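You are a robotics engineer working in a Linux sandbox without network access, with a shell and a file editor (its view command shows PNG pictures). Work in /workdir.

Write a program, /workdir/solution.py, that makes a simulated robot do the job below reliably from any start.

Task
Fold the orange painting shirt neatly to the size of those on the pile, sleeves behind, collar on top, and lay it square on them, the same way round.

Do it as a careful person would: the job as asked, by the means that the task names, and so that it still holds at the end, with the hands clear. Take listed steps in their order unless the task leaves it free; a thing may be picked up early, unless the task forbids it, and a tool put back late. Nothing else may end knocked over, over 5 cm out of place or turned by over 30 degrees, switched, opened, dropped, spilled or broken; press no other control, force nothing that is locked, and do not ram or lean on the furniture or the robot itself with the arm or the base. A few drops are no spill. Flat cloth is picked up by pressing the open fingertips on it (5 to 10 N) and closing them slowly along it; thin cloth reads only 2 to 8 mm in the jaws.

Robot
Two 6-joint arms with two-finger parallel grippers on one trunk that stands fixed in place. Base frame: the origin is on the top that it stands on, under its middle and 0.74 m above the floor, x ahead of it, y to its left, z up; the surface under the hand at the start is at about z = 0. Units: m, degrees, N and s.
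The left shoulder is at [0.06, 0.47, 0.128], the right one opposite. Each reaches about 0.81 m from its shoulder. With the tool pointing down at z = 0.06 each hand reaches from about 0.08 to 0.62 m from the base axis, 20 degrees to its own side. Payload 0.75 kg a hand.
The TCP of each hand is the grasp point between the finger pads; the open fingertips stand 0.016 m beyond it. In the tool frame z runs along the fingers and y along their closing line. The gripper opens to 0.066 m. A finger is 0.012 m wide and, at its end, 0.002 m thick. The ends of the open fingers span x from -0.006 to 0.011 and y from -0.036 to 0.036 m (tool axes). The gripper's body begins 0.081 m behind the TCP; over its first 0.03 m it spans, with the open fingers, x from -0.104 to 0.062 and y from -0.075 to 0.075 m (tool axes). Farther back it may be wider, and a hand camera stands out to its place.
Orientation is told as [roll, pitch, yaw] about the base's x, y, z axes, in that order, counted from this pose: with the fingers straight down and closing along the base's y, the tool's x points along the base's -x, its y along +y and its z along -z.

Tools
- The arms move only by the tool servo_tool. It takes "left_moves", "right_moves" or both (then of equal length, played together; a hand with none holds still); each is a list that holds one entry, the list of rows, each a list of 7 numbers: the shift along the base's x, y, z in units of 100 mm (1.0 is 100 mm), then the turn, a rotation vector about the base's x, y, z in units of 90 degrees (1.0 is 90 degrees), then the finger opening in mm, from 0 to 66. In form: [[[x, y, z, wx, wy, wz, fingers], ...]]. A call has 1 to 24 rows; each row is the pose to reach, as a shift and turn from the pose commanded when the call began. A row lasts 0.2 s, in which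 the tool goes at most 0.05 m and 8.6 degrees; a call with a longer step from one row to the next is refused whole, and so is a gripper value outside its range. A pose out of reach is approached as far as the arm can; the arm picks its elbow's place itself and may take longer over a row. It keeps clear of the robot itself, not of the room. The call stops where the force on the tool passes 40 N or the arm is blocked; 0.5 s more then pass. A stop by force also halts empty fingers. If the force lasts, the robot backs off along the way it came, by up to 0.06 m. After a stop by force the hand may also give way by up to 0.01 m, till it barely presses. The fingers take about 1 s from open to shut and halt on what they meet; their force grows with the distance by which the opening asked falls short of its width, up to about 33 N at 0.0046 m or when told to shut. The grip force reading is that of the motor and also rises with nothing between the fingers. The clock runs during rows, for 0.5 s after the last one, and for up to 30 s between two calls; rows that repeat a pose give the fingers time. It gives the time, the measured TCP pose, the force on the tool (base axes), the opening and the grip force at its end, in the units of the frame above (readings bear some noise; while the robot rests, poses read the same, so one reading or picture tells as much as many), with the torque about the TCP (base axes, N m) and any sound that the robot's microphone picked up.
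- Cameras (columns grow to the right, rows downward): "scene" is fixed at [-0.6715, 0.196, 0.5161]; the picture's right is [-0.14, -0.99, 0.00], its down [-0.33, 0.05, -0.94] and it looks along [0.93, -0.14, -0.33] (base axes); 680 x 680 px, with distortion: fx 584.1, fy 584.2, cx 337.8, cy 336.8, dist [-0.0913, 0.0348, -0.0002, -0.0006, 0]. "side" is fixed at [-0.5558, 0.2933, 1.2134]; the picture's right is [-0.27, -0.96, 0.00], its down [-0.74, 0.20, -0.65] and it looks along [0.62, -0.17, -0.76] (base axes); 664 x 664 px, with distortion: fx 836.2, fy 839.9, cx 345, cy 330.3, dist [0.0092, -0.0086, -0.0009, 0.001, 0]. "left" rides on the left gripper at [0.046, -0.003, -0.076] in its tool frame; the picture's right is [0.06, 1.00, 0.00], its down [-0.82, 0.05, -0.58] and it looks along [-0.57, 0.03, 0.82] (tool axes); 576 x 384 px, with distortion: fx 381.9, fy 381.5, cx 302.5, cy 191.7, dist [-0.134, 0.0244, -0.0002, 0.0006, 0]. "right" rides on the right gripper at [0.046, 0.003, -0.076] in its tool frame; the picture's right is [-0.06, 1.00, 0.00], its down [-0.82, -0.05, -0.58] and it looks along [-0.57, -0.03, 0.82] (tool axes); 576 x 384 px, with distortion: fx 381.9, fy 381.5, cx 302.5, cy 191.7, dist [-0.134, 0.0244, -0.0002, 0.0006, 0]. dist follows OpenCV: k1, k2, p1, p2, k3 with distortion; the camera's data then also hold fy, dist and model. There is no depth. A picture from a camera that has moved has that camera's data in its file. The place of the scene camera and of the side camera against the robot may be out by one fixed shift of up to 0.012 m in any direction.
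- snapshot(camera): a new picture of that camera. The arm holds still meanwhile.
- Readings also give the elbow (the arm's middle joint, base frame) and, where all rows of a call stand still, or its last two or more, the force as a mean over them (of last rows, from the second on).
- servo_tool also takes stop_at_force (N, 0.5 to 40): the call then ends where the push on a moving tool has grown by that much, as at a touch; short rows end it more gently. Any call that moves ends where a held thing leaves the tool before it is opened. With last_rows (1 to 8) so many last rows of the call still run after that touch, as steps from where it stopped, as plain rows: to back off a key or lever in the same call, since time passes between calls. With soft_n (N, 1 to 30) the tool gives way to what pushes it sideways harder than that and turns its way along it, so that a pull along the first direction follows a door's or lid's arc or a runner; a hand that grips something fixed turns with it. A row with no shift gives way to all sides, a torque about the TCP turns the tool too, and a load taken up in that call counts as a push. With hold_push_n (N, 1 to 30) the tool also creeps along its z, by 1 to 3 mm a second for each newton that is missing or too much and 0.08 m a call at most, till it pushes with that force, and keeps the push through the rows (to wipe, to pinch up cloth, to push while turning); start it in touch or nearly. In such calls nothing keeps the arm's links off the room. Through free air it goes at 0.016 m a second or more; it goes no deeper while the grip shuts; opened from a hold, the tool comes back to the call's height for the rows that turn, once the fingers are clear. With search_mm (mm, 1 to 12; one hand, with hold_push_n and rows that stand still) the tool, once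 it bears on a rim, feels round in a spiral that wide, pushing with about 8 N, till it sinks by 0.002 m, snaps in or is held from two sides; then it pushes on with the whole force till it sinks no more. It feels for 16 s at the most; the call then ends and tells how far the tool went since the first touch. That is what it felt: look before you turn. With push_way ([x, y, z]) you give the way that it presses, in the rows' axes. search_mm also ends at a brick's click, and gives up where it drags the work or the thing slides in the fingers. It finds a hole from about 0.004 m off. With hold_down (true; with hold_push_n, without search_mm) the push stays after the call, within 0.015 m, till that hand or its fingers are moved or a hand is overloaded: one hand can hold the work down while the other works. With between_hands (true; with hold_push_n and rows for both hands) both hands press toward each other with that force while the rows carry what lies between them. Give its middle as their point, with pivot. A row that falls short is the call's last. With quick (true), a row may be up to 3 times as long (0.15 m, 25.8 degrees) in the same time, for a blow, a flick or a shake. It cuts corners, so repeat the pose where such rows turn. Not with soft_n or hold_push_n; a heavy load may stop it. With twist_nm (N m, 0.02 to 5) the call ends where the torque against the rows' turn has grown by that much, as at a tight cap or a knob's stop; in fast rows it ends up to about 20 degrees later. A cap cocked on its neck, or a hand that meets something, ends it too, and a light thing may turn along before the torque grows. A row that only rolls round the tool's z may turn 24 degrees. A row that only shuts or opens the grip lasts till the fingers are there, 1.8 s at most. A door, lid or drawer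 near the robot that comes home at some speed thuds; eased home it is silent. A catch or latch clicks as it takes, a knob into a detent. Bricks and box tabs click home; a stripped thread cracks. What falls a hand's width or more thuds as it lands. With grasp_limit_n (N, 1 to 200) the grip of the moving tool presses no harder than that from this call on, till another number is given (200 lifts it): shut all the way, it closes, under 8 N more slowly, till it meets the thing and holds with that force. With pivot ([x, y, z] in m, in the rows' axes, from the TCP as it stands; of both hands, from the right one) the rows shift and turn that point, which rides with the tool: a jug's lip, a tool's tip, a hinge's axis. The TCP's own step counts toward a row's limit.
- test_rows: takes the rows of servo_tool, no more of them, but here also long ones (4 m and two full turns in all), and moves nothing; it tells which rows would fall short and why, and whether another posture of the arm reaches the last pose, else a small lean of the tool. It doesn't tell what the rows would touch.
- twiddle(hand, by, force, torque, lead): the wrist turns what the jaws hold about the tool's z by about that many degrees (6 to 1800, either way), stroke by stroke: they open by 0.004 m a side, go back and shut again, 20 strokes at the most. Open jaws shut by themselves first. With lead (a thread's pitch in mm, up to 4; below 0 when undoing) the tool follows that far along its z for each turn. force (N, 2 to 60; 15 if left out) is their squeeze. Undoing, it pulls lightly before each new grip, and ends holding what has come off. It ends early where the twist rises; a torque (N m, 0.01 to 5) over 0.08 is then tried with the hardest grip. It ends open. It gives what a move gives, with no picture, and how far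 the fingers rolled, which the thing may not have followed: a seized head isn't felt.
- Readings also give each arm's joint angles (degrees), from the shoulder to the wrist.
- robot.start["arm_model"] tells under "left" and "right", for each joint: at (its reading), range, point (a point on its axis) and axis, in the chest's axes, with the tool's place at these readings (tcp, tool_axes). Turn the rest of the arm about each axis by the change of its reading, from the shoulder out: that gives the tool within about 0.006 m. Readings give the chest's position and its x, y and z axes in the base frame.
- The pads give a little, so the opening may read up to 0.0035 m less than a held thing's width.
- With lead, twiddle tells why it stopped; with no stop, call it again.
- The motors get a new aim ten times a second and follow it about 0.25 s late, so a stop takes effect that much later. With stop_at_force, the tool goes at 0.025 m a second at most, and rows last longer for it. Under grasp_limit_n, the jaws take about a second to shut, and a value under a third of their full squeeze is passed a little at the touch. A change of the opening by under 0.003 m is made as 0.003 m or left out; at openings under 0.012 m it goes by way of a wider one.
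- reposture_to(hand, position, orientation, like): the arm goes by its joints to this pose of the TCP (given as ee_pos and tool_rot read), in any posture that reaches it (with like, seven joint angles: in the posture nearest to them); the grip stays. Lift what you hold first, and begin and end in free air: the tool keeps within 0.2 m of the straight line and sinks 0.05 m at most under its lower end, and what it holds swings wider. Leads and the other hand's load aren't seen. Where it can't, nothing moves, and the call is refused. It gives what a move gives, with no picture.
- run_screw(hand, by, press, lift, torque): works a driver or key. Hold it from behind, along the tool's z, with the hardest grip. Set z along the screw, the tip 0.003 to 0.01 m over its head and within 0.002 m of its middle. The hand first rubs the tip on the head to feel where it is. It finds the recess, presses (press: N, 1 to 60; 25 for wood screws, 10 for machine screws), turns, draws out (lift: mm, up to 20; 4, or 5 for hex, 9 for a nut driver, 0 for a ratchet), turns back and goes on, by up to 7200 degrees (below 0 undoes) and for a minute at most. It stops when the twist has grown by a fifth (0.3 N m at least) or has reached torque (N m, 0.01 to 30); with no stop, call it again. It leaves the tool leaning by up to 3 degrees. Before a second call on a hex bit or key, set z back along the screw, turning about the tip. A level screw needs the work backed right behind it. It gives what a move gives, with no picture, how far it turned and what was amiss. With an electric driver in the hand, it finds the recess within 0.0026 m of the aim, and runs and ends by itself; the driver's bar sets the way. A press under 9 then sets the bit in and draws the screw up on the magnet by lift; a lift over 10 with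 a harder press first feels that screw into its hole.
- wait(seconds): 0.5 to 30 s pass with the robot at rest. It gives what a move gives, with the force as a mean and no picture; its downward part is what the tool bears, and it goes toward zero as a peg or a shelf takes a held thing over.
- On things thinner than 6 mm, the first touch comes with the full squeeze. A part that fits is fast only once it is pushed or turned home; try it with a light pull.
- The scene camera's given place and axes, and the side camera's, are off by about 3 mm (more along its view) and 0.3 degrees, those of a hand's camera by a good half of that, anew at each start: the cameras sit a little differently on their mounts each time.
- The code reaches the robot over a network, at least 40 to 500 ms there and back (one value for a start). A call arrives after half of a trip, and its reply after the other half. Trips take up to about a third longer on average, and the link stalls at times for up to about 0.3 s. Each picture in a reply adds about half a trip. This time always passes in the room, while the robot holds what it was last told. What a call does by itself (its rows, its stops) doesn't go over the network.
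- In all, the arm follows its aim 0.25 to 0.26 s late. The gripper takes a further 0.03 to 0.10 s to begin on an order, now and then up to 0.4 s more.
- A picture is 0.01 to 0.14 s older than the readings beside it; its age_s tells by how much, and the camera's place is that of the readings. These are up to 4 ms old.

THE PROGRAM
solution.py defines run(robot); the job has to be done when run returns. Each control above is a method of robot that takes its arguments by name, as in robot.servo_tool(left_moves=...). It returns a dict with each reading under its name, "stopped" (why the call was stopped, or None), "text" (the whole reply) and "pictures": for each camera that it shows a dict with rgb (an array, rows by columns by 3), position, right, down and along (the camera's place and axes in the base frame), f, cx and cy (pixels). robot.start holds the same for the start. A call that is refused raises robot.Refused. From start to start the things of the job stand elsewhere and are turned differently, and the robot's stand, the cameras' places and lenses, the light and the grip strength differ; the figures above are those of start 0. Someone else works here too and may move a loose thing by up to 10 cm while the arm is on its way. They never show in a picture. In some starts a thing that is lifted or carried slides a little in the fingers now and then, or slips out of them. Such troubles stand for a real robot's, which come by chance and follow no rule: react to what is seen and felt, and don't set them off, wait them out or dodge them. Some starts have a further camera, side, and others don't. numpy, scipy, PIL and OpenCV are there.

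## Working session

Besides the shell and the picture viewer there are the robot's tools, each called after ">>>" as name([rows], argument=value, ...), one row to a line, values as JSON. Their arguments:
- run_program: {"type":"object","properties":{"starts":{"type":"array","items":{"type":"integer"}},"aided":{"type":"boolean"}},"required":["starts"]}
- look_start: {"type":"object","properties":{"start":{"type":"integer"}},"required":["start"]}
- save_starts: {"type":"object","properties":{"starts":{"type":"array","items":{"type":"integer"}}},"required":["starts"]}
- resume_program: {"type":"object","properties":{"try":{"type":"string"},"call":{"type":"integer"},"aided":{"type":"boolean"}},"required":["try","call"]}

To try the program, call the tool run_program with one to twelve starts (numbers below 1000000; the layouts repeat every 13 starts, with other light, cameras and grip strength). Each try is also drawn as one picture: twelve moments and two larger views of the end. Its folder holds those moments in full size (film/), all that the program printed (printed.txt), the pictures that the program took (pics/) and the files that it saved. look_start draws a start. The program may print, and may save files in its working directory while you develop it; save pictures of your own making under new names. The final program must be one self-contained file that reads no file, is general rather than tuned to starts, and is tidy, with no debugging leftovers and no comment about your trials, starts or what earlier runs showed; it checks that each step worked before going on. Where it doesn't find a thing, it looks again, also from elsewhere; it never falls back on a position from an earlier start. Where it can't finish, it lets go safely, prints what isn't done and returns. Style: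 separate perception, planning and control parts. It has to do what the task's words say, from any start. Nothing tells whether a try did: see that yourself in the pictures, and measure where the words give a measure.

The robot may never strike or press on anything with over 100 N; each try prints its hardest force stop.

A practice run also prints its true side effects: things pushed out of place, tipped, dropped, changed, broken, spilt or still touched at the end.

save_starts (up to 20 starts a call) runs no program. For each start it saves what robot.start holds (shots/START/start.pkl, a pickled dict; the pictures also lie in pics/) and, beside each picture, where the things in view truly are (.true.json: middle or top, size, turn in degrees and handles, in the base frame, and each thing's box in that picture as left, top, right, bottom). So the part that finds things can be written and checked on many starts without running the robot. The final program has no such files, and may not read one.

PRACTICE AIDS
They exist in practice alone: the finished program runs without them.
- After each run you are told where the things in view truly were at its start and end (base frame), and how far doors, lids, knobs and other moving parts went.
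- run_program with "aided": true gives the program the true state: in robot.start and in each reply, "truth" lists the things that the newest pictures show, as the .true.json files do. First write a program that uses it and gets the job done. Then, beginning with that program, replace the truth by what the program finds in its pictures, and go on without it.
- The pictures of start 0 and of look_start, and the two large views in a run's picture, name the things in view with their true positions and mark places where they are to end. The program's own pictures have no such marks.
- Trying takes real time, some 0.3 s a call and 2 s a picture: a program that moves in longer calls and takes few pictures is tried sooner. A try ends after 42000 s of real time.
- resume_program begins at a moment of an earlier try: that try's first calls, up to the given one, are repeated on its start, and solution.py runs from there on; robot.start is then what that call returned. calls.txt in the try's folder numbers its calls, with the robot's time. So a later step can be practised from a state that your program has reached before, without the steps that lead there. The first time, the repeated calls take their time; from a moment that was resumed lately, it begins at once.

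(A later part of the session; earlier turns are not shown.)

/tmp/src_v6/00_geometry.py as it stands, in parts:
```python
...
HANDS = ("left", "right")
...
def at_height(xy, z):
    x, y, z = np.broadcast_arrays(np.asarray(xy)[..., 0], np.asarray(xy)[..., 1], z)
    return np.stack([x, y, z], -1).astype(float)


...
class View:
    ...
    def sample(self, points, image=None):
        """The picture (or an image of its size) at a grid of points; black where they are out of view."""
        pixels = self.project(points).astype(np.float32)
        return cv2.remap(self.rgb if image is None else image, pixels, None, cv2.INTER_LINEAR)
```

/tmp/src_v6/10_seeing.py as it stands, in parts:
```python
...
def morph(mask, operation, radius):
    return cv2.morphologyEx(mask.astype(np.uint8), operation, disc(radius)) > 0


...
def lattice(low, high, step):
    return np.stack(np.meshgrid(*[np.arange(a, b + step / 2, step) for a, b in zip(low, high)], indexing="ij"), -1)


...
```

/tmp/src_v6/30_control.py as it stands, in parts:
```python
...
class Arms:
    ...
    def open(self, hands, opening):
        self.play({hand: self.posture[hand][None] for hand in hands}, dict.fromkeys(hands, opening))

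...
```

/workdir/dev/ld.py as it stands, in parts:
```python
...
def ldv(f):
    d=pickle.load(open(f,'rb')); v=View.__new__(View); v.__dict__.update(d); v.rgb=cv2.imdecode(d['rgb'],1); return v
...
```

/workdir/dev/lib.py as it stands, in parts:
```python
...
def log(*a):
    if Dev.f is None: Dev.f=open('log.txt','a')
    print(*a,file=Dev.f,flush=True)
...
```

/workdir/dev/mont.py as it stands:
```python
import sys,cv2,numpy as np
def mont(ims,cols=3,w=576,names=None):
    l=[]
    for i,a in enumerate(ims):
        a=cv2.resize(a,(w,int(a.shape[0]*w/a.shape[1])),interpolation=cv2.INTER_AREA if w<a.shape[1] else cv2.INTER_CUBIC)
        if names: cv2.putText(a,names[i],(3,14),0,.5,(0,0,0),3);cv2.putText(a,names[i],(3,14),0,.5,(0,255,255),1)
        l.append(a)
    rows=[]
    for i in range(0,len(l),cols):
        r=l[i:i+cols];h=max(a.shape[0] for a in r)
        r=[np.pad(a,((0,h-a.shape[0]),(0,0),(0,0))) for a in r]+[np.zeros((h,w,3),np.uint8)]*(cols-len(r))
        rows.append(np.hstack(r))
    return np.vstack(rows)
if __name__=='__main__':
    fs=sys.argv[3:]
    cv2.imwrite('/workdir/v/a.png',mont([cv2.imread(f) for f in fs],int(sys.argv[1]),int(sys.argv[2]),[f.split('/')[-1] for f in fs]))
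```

View /workdir/v/a.png

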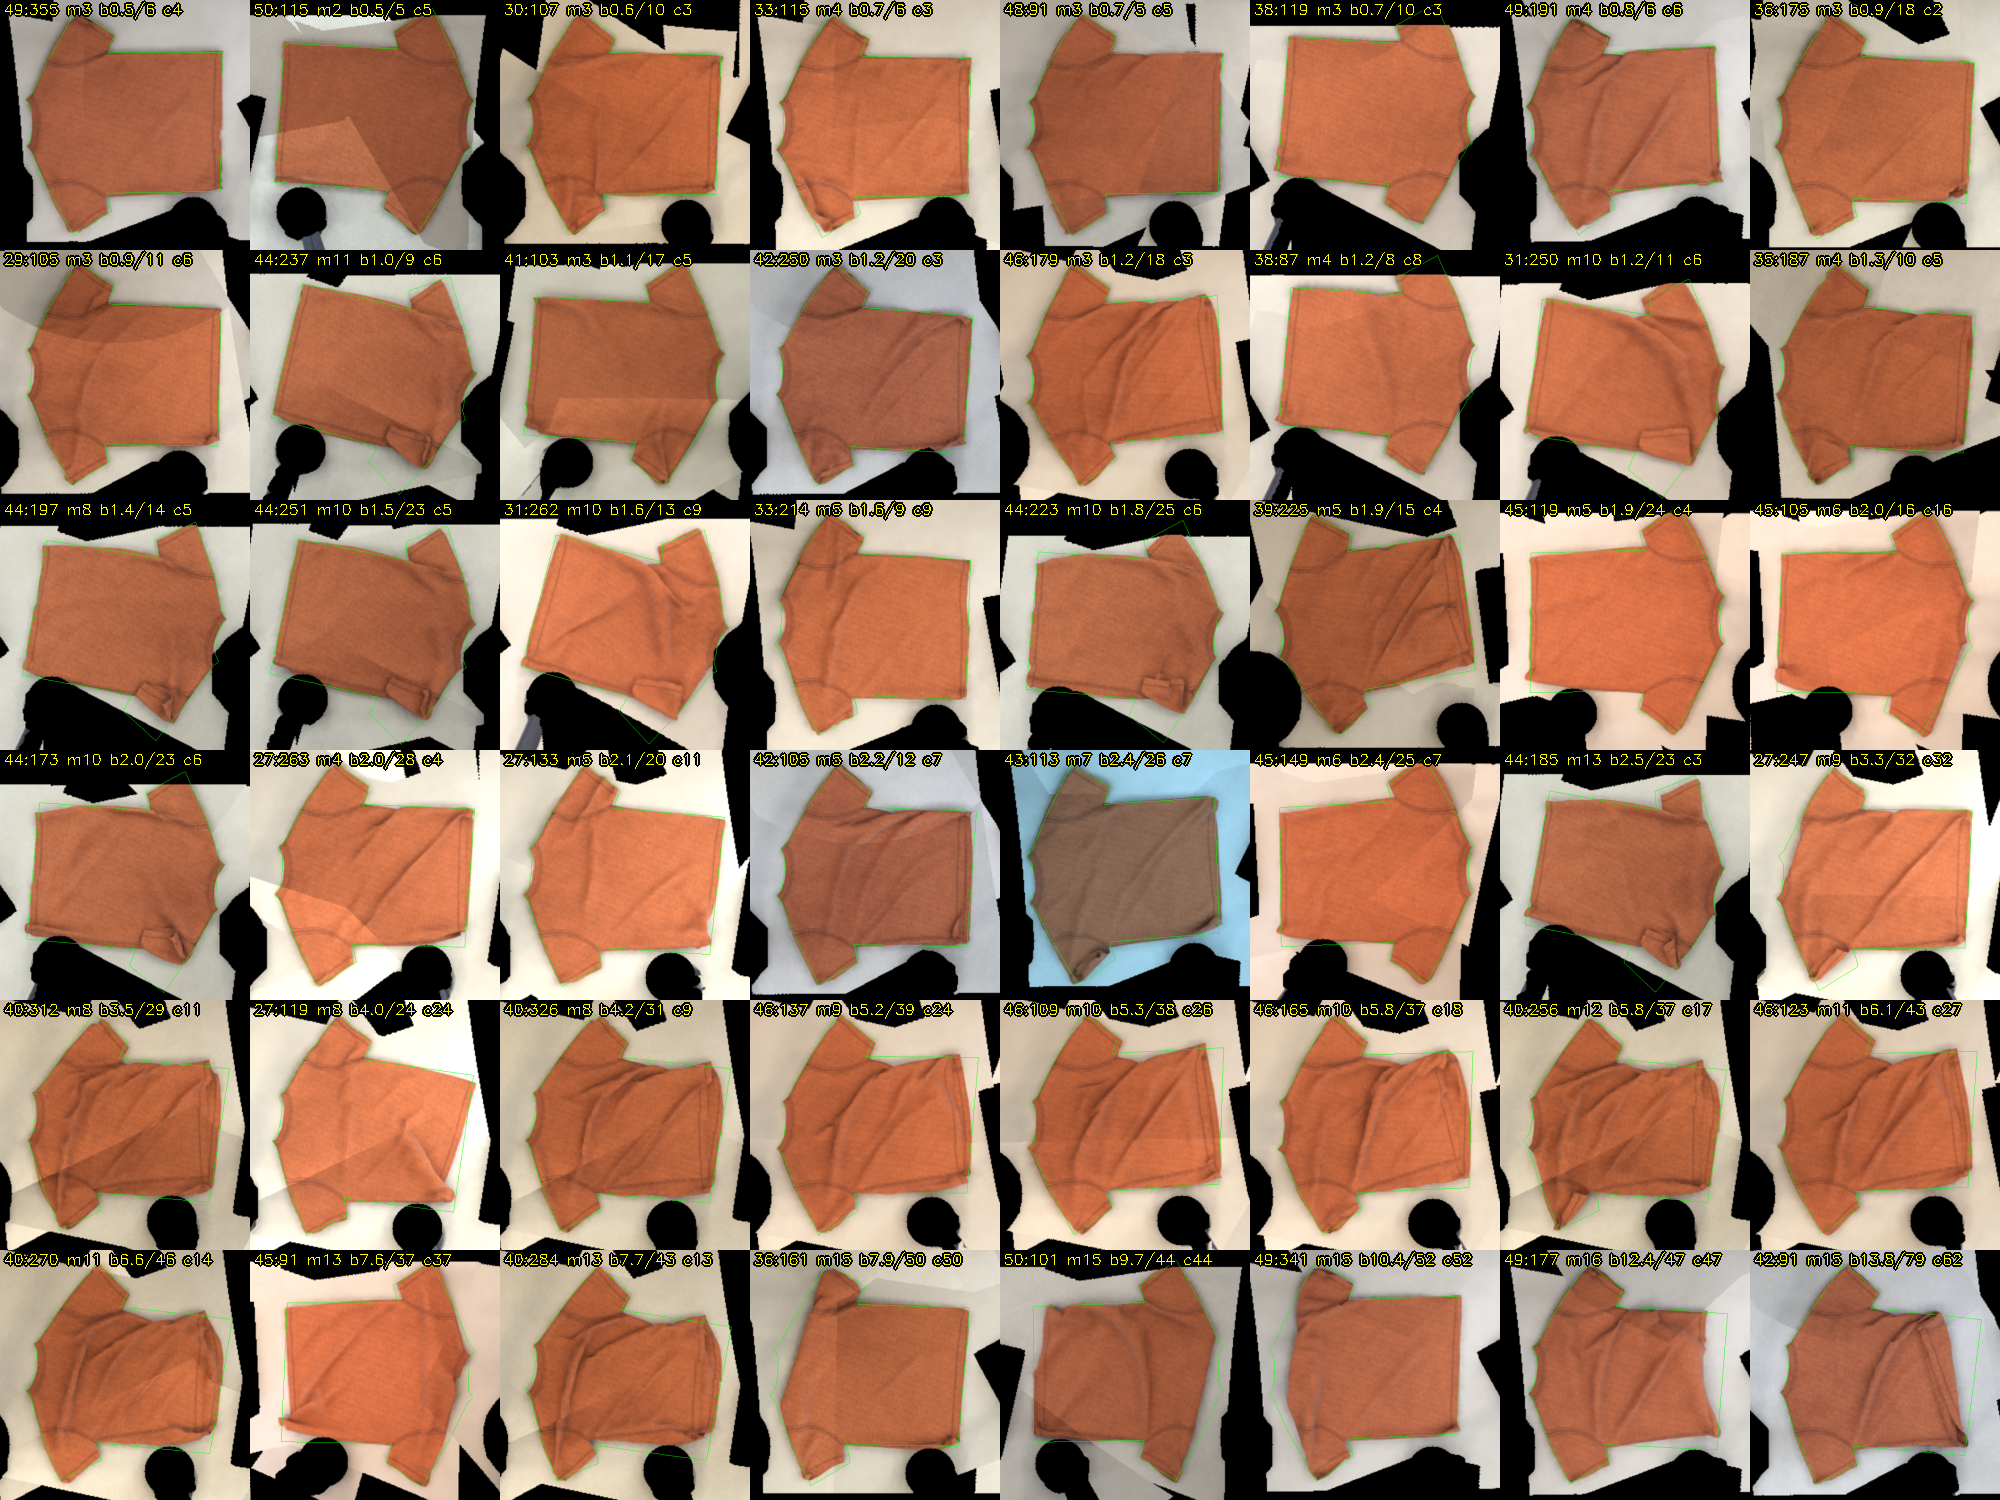

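```bash
cd /workdir/dev && cat > t4.py <<'E'
from ld import *
import re
R=[]
for run in (9,17,20):
  for d in sorted(glob.glob(f'/workdir/runs/{run:03d}_start*')):
    k=int(d.split('start')[1])
    for hand in HANDS:
      A=[]
      for f in sorted(glob.glob(d+f'/d/v*_{hand}.pkl'))[::2]:
        v=ldv(f); rgb=cv2.blur(v.rgb,(3,3))[::3,::3].astype(float); lr=np.log((rgb[...,0]+3)/(rgb[...,1]+3))
        cl=(lr>.2)&(rgb[...,0]>70)&(rgb[...,1]>rgb[...,2]); cl=morph(cl,cv2.MORPH_ERODE,2)
        P=at_height(lattice([.1,-.4],[.38,.4],.01),0); t=v.sample(P).reshape(-1,3).astype(float); t=t[(t.min(1)>110)&(t[:,0]<1.25*t[:,1])]
        if cl.sum()<400 or len(t)<60: continue
        c=np.median(rgb[cl],0); tb=np.median(t,0)
        hs=cv2.cvtColor(np.float32([[c,tb]])/255,cv2.COLOR_RGB2HSV)[0]
        A.append([hs[0,0]/2,hs[0,1]*255,hs[1,0]/2,hs[1,1]*255,*c,*tb,int(re.search(r'v(\d+)_',f)[1])])
      A=np.array(A)
      if len(A): 
        i=A[:,0].argmax(); R.append(A)
        if A[:,0].max()>10.5 or A[:,1].min()<125: print(run,k,hand[0],len(A),'hue',A[:,0].min().round(1),A[:,0].max().round(1),'sat min',A[:,1].min().round(),'worst',A[i,4:].astype(int))
R=np.vstack(R); np.save('/tmp/col.npy',R)
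for nm,x in (('cloth',R[:,4:7]),('table',R[:,7:10]),('ratio',R[:,4:7]/R[:,7:10])):
    print(nm,'r/g',np.percentile(x[:,0]/x[:,1],[0,1,50,99,100]).round(2),'r/b',np.percentile(x[:,0]/x[:,2],[0,1,50,99,100]).round(2),'g/b',np.percentile(x[:,1]/x[:,2],[0,1,50,99,100]).round(2))
E
./py t4.py; cd ..; grep -A6 "^MOVE" runs/020_start51/log.txt | sed -n '33,42p' | cut -c1-420; cat runs/0{17,20}_start*/log.txt | grep PINCH | sed 's/.*aim \[//; s/\].*//' | awk '{r=sqrt($1*$1+$2*$2); if (r<0.115) printf "%.3f %s %s\n", r,$1,$2}' | sort -n | head -12
```

```text
20 43 l 19 hue 10.9 11.9 sat min 96.0 worst [121  92  73 149 197 219 179]
cloth r/g [1.3  1.32 1.78 1.94 1.99] r/b [1.6  1.64 2.74 3.2  3.26] g/b [1.23 1.25 1.53 1.68 1.71]
table r/g [0.75 0.76 1.03 1.12 1.14] r/b [0.66 0.68 1.11 1.27 1.28] g/b [0.85 0.9  1.07 1.16 1.17]
ratio r/g [1.59 1.65 1.73 1.78 1.8 ] r/b [2.01 2.2  2.46 2.64 2.72] g/b [1.26 1.33 1.42 1.51 1.55]
MOVE spreading 4.5 50 from [[-0.037, -0.318, 0.0], [0.067, -0.0, 0.0]] to [[-0.012, -0.285, 0.012], [0.111, 0.017, 0.012]] (7,)
#88 t=192.7 r=2551 l n=11q tip [0.071 0.003 0.081] err [0. 0. 0.] q [ 82   7 114  29  30 -49] F [1.5, -0.3, 1.8] w 31.9 0.1  ["left hand out of reach, approached as far as the arm can: row 10 (row 10: the arm would meet the robot's body; short by 0.007 m and 1.0 degrees)"]
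#88 t=192.7 r=2551 r n=11q tip [-0.036 -0.317  0.073] err [0. 0. 0.] q [106 -12 134  14  79  28] F [-1.3, 2.7, 0.5] w 31.9 0.1  ["left hand out of reach, approached as far as the arm can: row 10 (row 10: the arm would meet the robot's body; short by 0.007 m and 1.0 degrees)"]
LETGO <run_path>.Trouble: a move was cut short (it fell short)
#89 t=193.7 r=2568 l n=1 tip [0.071 0.003 0.081] err [ 0.1 -0.5 -0.8] q [ 82   7 114  29  30 -49] F [0.3, 0.2, 2.2] w 31.9 0.1  
#90 t=195.0 r=2588 l n=2 tip [0.071 0.003 0.13 ] err [ 0.4  0.9 -9.7] q [ 83   5 104  19  45 -38] F [0.0, -0.3, -1.8] w 31.9 0.1  
#91 t=196.0 r=2604 r n=1 tip [-0.036 -0.317  0.073] err [-0.  -1.3 -0.6] q [106 -12 134  14  79  28] F [-0.2, 1.3, -0.1] w 31.9 0.1  
--
MOVE spreading 4.5 50 from [[-0.037, -0.318, 0.0], [0.067, -0.0, 0.0]] to [[-0.012, -0.285, 0.012], [0.111, 0.017, 0.012]] (7,)
#99 t=211.1 r=2891 l n=11q tip [0.071 0.003 0.073] err [0. 0. 0.] q [ 82   8 114  31  29 -50] F [1.4, -0.3, 1.5] w 31.9 0.0  ["left hand out of reach, approached as far as the arm can: row 10 (row 10: the arm would meet the robot's body; short by 0.007 m and 1.0 degrees)"]
0.086 0.0707 0.0495
0.090 0.0802 0.0405
0.091 0.08 0.0432
0.092 0.0746 0.0533
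0.092 0.0753 0.0529
0.094 0.0823 -0.0456
0.094 0.0852 0.0393
0.097 0.0759 -0.0607
0.099 0.0867 0.0486
0.099 0.0872 0.0473
0.099 0.0912 0.0395
0.099 0.0913 0.0383
```

```bash
cd /workdir/dev && cat > t5.py <<'E'
from ld import *
import re
fs=[]
for k,lo,hi in ((39,0,190),(41,150,999),(48,150,999)):
    fs+=[f for f in sorted(glob.glob(f'/workdir/runs/020_start{k}/m*.jpg')) if lo<=int(re.search(r'/m(\d+)',f)[1])<=hi]
cv2.imwrite('/workdir/v/a.png',mont([cv2.imread(f)[60:-60,30:-30] for f in fs],7,285,[f.split('start')[1].replace('/m',':')[:-4] for f in fs]))
E
./py t5.py; grep -h "^STATE" ../runs/020_start39/log.txt | head -12 | cut -c1-130;  grep -h "^STATE" ../runs/020_start48/log.txt | tail -13| cut -c1-130
```

```text
STATE opened misfit 39.8 lack 332 share 0.2 print 0 flanks [(74, 159), (75, 192), (76, 192)]
STATE hung misfit 42.8 lack 163 share 0.36 print 0 flanks [(55, 344), (57, 378), (61, 344)]
STATE hung by a corner misfit 46.0 lack 171 share 0.36 print 0 flanks [(47, 17), (65, 343), (67, 343)]
STATE opened misfit 36.1 lack 122 share 0.4 print 0 flanks [(47, 206), (55, 356), (57, 356)]
STATE hung misfit 46.1 lack 177 share 0.3 print 0 flanks [(53, 44), (54, 326), (55, 326)]
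STATE hung by a corner misfit 44.6 lack 176 share 0.3 print 656 flanks [(48, 168), (51, 133), (51, 168)]
STATE opened misfit 31.6 lack 84 share 0.45 print 146 flanks [(40, 14), (52, 389), (52, 79)]
STATE hung misfit 45.4 lack 162 share 0.32 print 0 flanks [(54, 187), (55, 187), (57, 212)]
STATE hung by a corner misfit 45.7 lack 192 share 0.32 print 0 flanks [(48, 179), (52, 179), (53, 83)]
STATE opened misfit 34.3 lack 134 share 0.7 print 0 flanks [(27, 21), (32, 34), (49, 318)]
STATE hung by a corner misfit 48.1 lack 191 share 0.31 print 0 flanks [(53, 324), (55, 287), (57, 59)]
STATE opened misfit 33.3 lack 106 share 0.67 print 829 flanks [(20, 16), (50, 326), (52, 461)]
STATE opened misfit 55.5 lack 168 share 0.19 print 873 flanks [(65, 175), (66, 193), (66, 87)]
STATE hung misfit 40.6 lack 244 share 0.23 print 0 flanks [(60, 157), (69, 159), (69, 159)]
STATE hung by a corner misfit 29.4 lack 221 share 0.4 print 576 flanks [(51, 348), (54, 197), (54, 197)]
STATE opened misfit 34.9 lack 207 share 0.38 print 412 flanks [(48, 19), (52, 37), (54, 58)]
STATE hung misfit 43.7 lack 185 share 0.4 print 0 flanks [(59, 56), (59, 359), (63, 359)]
STATE hung by a corner misfit 38.0 lack 181 share 0.43 print 0 flanks [(46, 192), (52, 358), (54, 358)]
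STATE opened misfit 35.8 lack 153 share 0.67 print 0 flanks [(15, 9), (52, 479), (58, 355)]
STATE hung by a corner misfit 43.1 lack 157 share 0.41 print 0 flanks [(59, 233), (65, 63), (66, 63)]
STATE opened misfit 43.8 lack 191 share 0.37 print 0 flanks [(63, 96), (64, 361), (65, 96)]
STATE hung misfit 43.2 lack 181 share 0.34 print 0 flanks [(59, 97), (64, 337), (68, 97)]
STATE hung by a corner misfit 42.4 lack 214 share 0.45 print 0 flanks [(56, 306), (58, 98), (59, 320)]
STATE opened misfit 34.5 lack 123 share 0.52 print 0 flanks [(36, 12), (49, 64), (51, 10)]
STATE hung by a corner misfit 43.7 lack 192 share 0.41 print 0 flanks []
```

View /workdir/v/a.png

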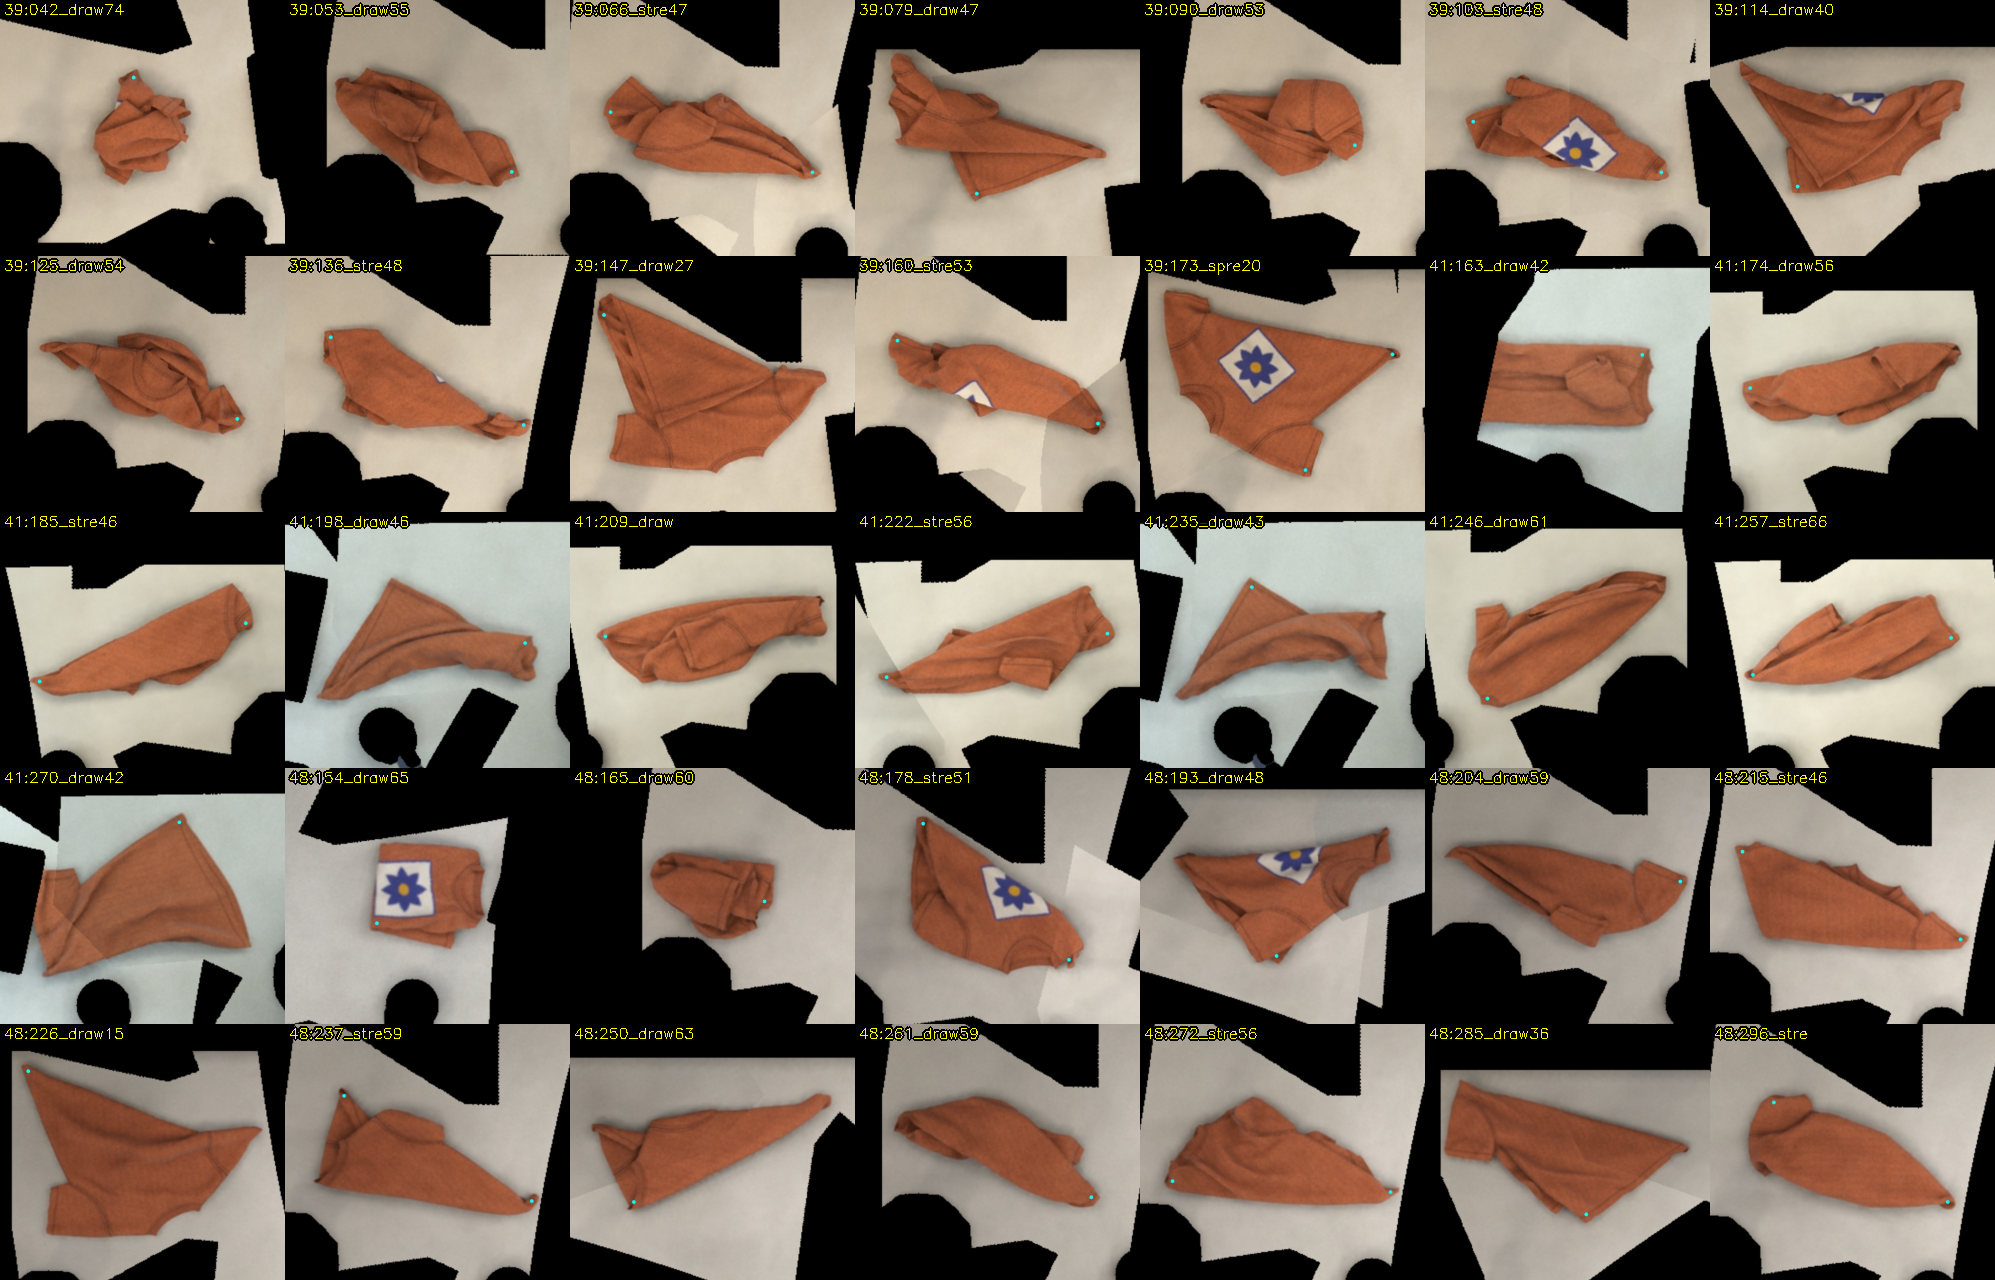

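```bash
cd /workdir/dev && cat > t6.py <<'E'
import glob,re,numpy as np,sys
R=[]
for f in sorted(glob.glob(f'/workdir/runs/{int(sys.argv[1]):03d}_start*/log.txt')):
    last={};cur=None
    for l in open(f):
        m=re.match(r'#(\d+) t=(\S+) r=(\S+) (\w) n=(\d+)q? tip \[(.*?)\] err \[(.*?)\].* F \[(.*?)\]',l)
        if m:
            if cur and 'r' not in cur: cur['r']=float(m[3])-cur['r0']; cur['n']=int(m[5]); R.append(cur)
            last[m[4]]=(float(m[2]),float(m[3]),float(m[6].split()[2])*1e3+float(m[7].split()[2]),float(m[8].split(',')[2]))
        m=re.match(r'#(\d+) t=(\S+) PINCH (\w) \[(.*?)\].* F \[(.*?)\] w (\S+) (\S+)',l)
        if m:
            a=last[m[3]]
            if not cur or cur['id']!=m[1]: cur=dict(id=m[1],dt=float(m[2])-a[0],r0=a[1],h=[])
            cur['h'].append((round(a[2]-float(m[4].split()[2])*1e3,1),a[3],float(m[5].split(',')[2]),float(m[6]),float(m[7])))
R.sort(key=lambda c:c['dt'])
for c in R[::5]: print(round(c['dt'],1),c['r'],c['n'],c['h'])
E
./py t6.py 20; grep -n "hold_push" ../runs/020_start45/calls.txt | sed -n 4,6p | cut -c1-400
```

```text
2.8 211.0 19 [(6.4, 1.7, 6.1, 2.7, 32.8)]
2.9 149.0 20 [(3.0, 0.8, 7.2, 2.5, 32.5), (3.9, 0.8, 5.5, 1.9, 32.8)]
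3.0 204.0 20 [(6.5, 1.6, 9.8, 2.5, 26.3)]
3.1 205.0 19 [(2.7, 0.7, 8.5, 2.3, 24.5), (5.2, 0.9, 9.1, 2.1, 23.8)]
3.2 199.0 18 [(1.0, 6.5, 6.7, 3.3, 33.3)]
3.4 199.0 20 [(6.5, 0.8, 7.4, 2.9, 33.1)]
3.4 172.0 21 [(7.8, 0.8, 17.8, 2.2, 26.6)]
3.4 206.0 17 [(8.5, 1.2, 9.4, 2.6, 33.2)]
3.5 169.0 19 [(7.4, 0.8, 15.7, 2.9, 28.0), (6.5, 1.1, 6.6, 1.4, 28.1)]
3.5 125.0 3 [(0.6, 8.9, 8.8, 2.7, 32.8), (0.6, 1.6, 8.1, 0.0, 25.7)]
3.6 193.0 19 [(11.7, 1.0, 7.5, 3.0, 22.0)]
3.6 184.0 20 [(5.9, 1.8, 9.8, 3.3, 32.1)]
3.8 318.0 19 [(7.4, 1.3, 8.8, 8.5, 21.2), (5.8, 1.1, 11.1, 7.5, 15.6)]
3.8 197.0 19 [(1.4, 2.0, 7.8, 2.6, 29.3), (3.0, 2.5, 10.3, 2.6, 28.9)]
3.9 411.0 22 [(5.0, 4.5, 12.3, 4.3, 27.4), (1.8, 2.0, 10.5, 9.2, 25.8)]
4.2 285.0 17 [(7.0, 1.3, 9.2, 4.6, 27.0), (7.0, 1.1, 8.7, 7.8, 20.8)]
5.6 376.0 22 [(8.2, 1.3, 6.8, 3.2, 26.0), (5.4, 0.4, 8.9, 2.7, 25.8)]
7.2 279.0 16 [(2.8, 1.9, 9.7, 4.9, 3.9), (4.7, 1.4, 9.1, 4.4, 6.4)]
7.2 293.0 18 [(2.1, 0.7, 7.6, 4.6, 4.3), (3.5, 2.4, 6.9, 4.3, 33.0)]
7.2 241.0 19 [(9.6, 1.3, 12.3, 2.9, 27.8), (5.9, 1.1, 8.2, 3.8, 8.5)]
7.2 243.0 16 [(2.9, 1.0, 9.2, 2.2, 29.1), (4.2, 1.7, 9.2, 2.6, 12.5)]
7.2 403.0 19 [(11.7, 0.9, 7.3, 4.6, 5.5)]
7.2 328.0 20 [(7.7, 0.5, 8.0, 4.7, 6.5), (2.6, 1.7, 8.2, 2.1, 33.2)]
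7.2 306.0 20 [(2.8, 1.7, 8.9, 2.4, 28.1), (2.3, 1.6, 8.6, 4.6, 4.5)]
7.2 275.0 18 [(5.0, 0.2, 9.1, 4.5, 4.1)]
7.3 311.0 19 [(4.1, 1.3, 8.6, 2.6, 21.4), (4.3, 0.7, 8.8, 4.8, 4.3)]
7.3 270.0 16 [(5.8, 0.4, 8.2, 2.6, 22.8), (4.5, 2.3, 7.7, 3.7, 6.9)]
7.3 230.0 19 [(5.0, 1.4, 7.9, 2.9, 27.5), (4.5, 0.7, 7.2, 4.3, 10.0)]
7.3 315.0 22 [(4.9, 0.1, 8.4, 2.6, 8.9)]
7.3 369.0 20 [(1.5, 1.9, 9.5, 4.3, 6.4), (3.1, 1.5, 8.2, 3.4, 5.5)]
7.3 294.0 16 [(2.5, 0.7, 7.4, 3.2, 7.2), (5.3, 0.6, 8.2, 3.8, 33.6)]
7.4 301.0 18 [(3.2, 1.3, 8.8, 4.4, 6.9), (2.3, 0.8, 8.3, 3.3, 21.8)]
7.4 356.0 18 [(9.0, 0.8, 8.6, 6.0, 3.1)]
7.4 442.0 19 [(5.2, 1.8, 10.0, 5.1, 4.7), (0.7, 1.8, 11.2, 2.4, 32.7)]
7.4 357.0 20 [(1.1, 2.2, 10.2, 5.1, 6.0), (4.2, 1.4, 6.8, 3.0, 32.9)]
7.4 311.0 18 [(7.1, 0.3, 9.3, 4.4, 3.8)]
7.4 493.0 20 [(10.7, 1.5, 12.0, 4.3, 6.3), (5.8, 1.6, 7.4, 3.4, 26.9)]
7.4 367.0 19 [(3.5, 0.8, 8.7, 3.7, 4.1), (7.1, 1.2, 8.4, 1.6, 27.4)]
7.6 402.0 19 [(11.8, 0.9, 8.1, 2.0, 24.9), (2.8, 2.0, 7.9, 2.6, 4.0)]
7.6 321.0 16 [(2.6, 2.3, 8.0, 3.6, 5.6), (6.2, 1.8, 8.4, 4.0, 25.8)]
7.6 272.0 19 [(0.4, 3.0, 7.9, 2.7, 4.6), (3.1, 1.4, 8.1, 4.1, 5.4)]
```

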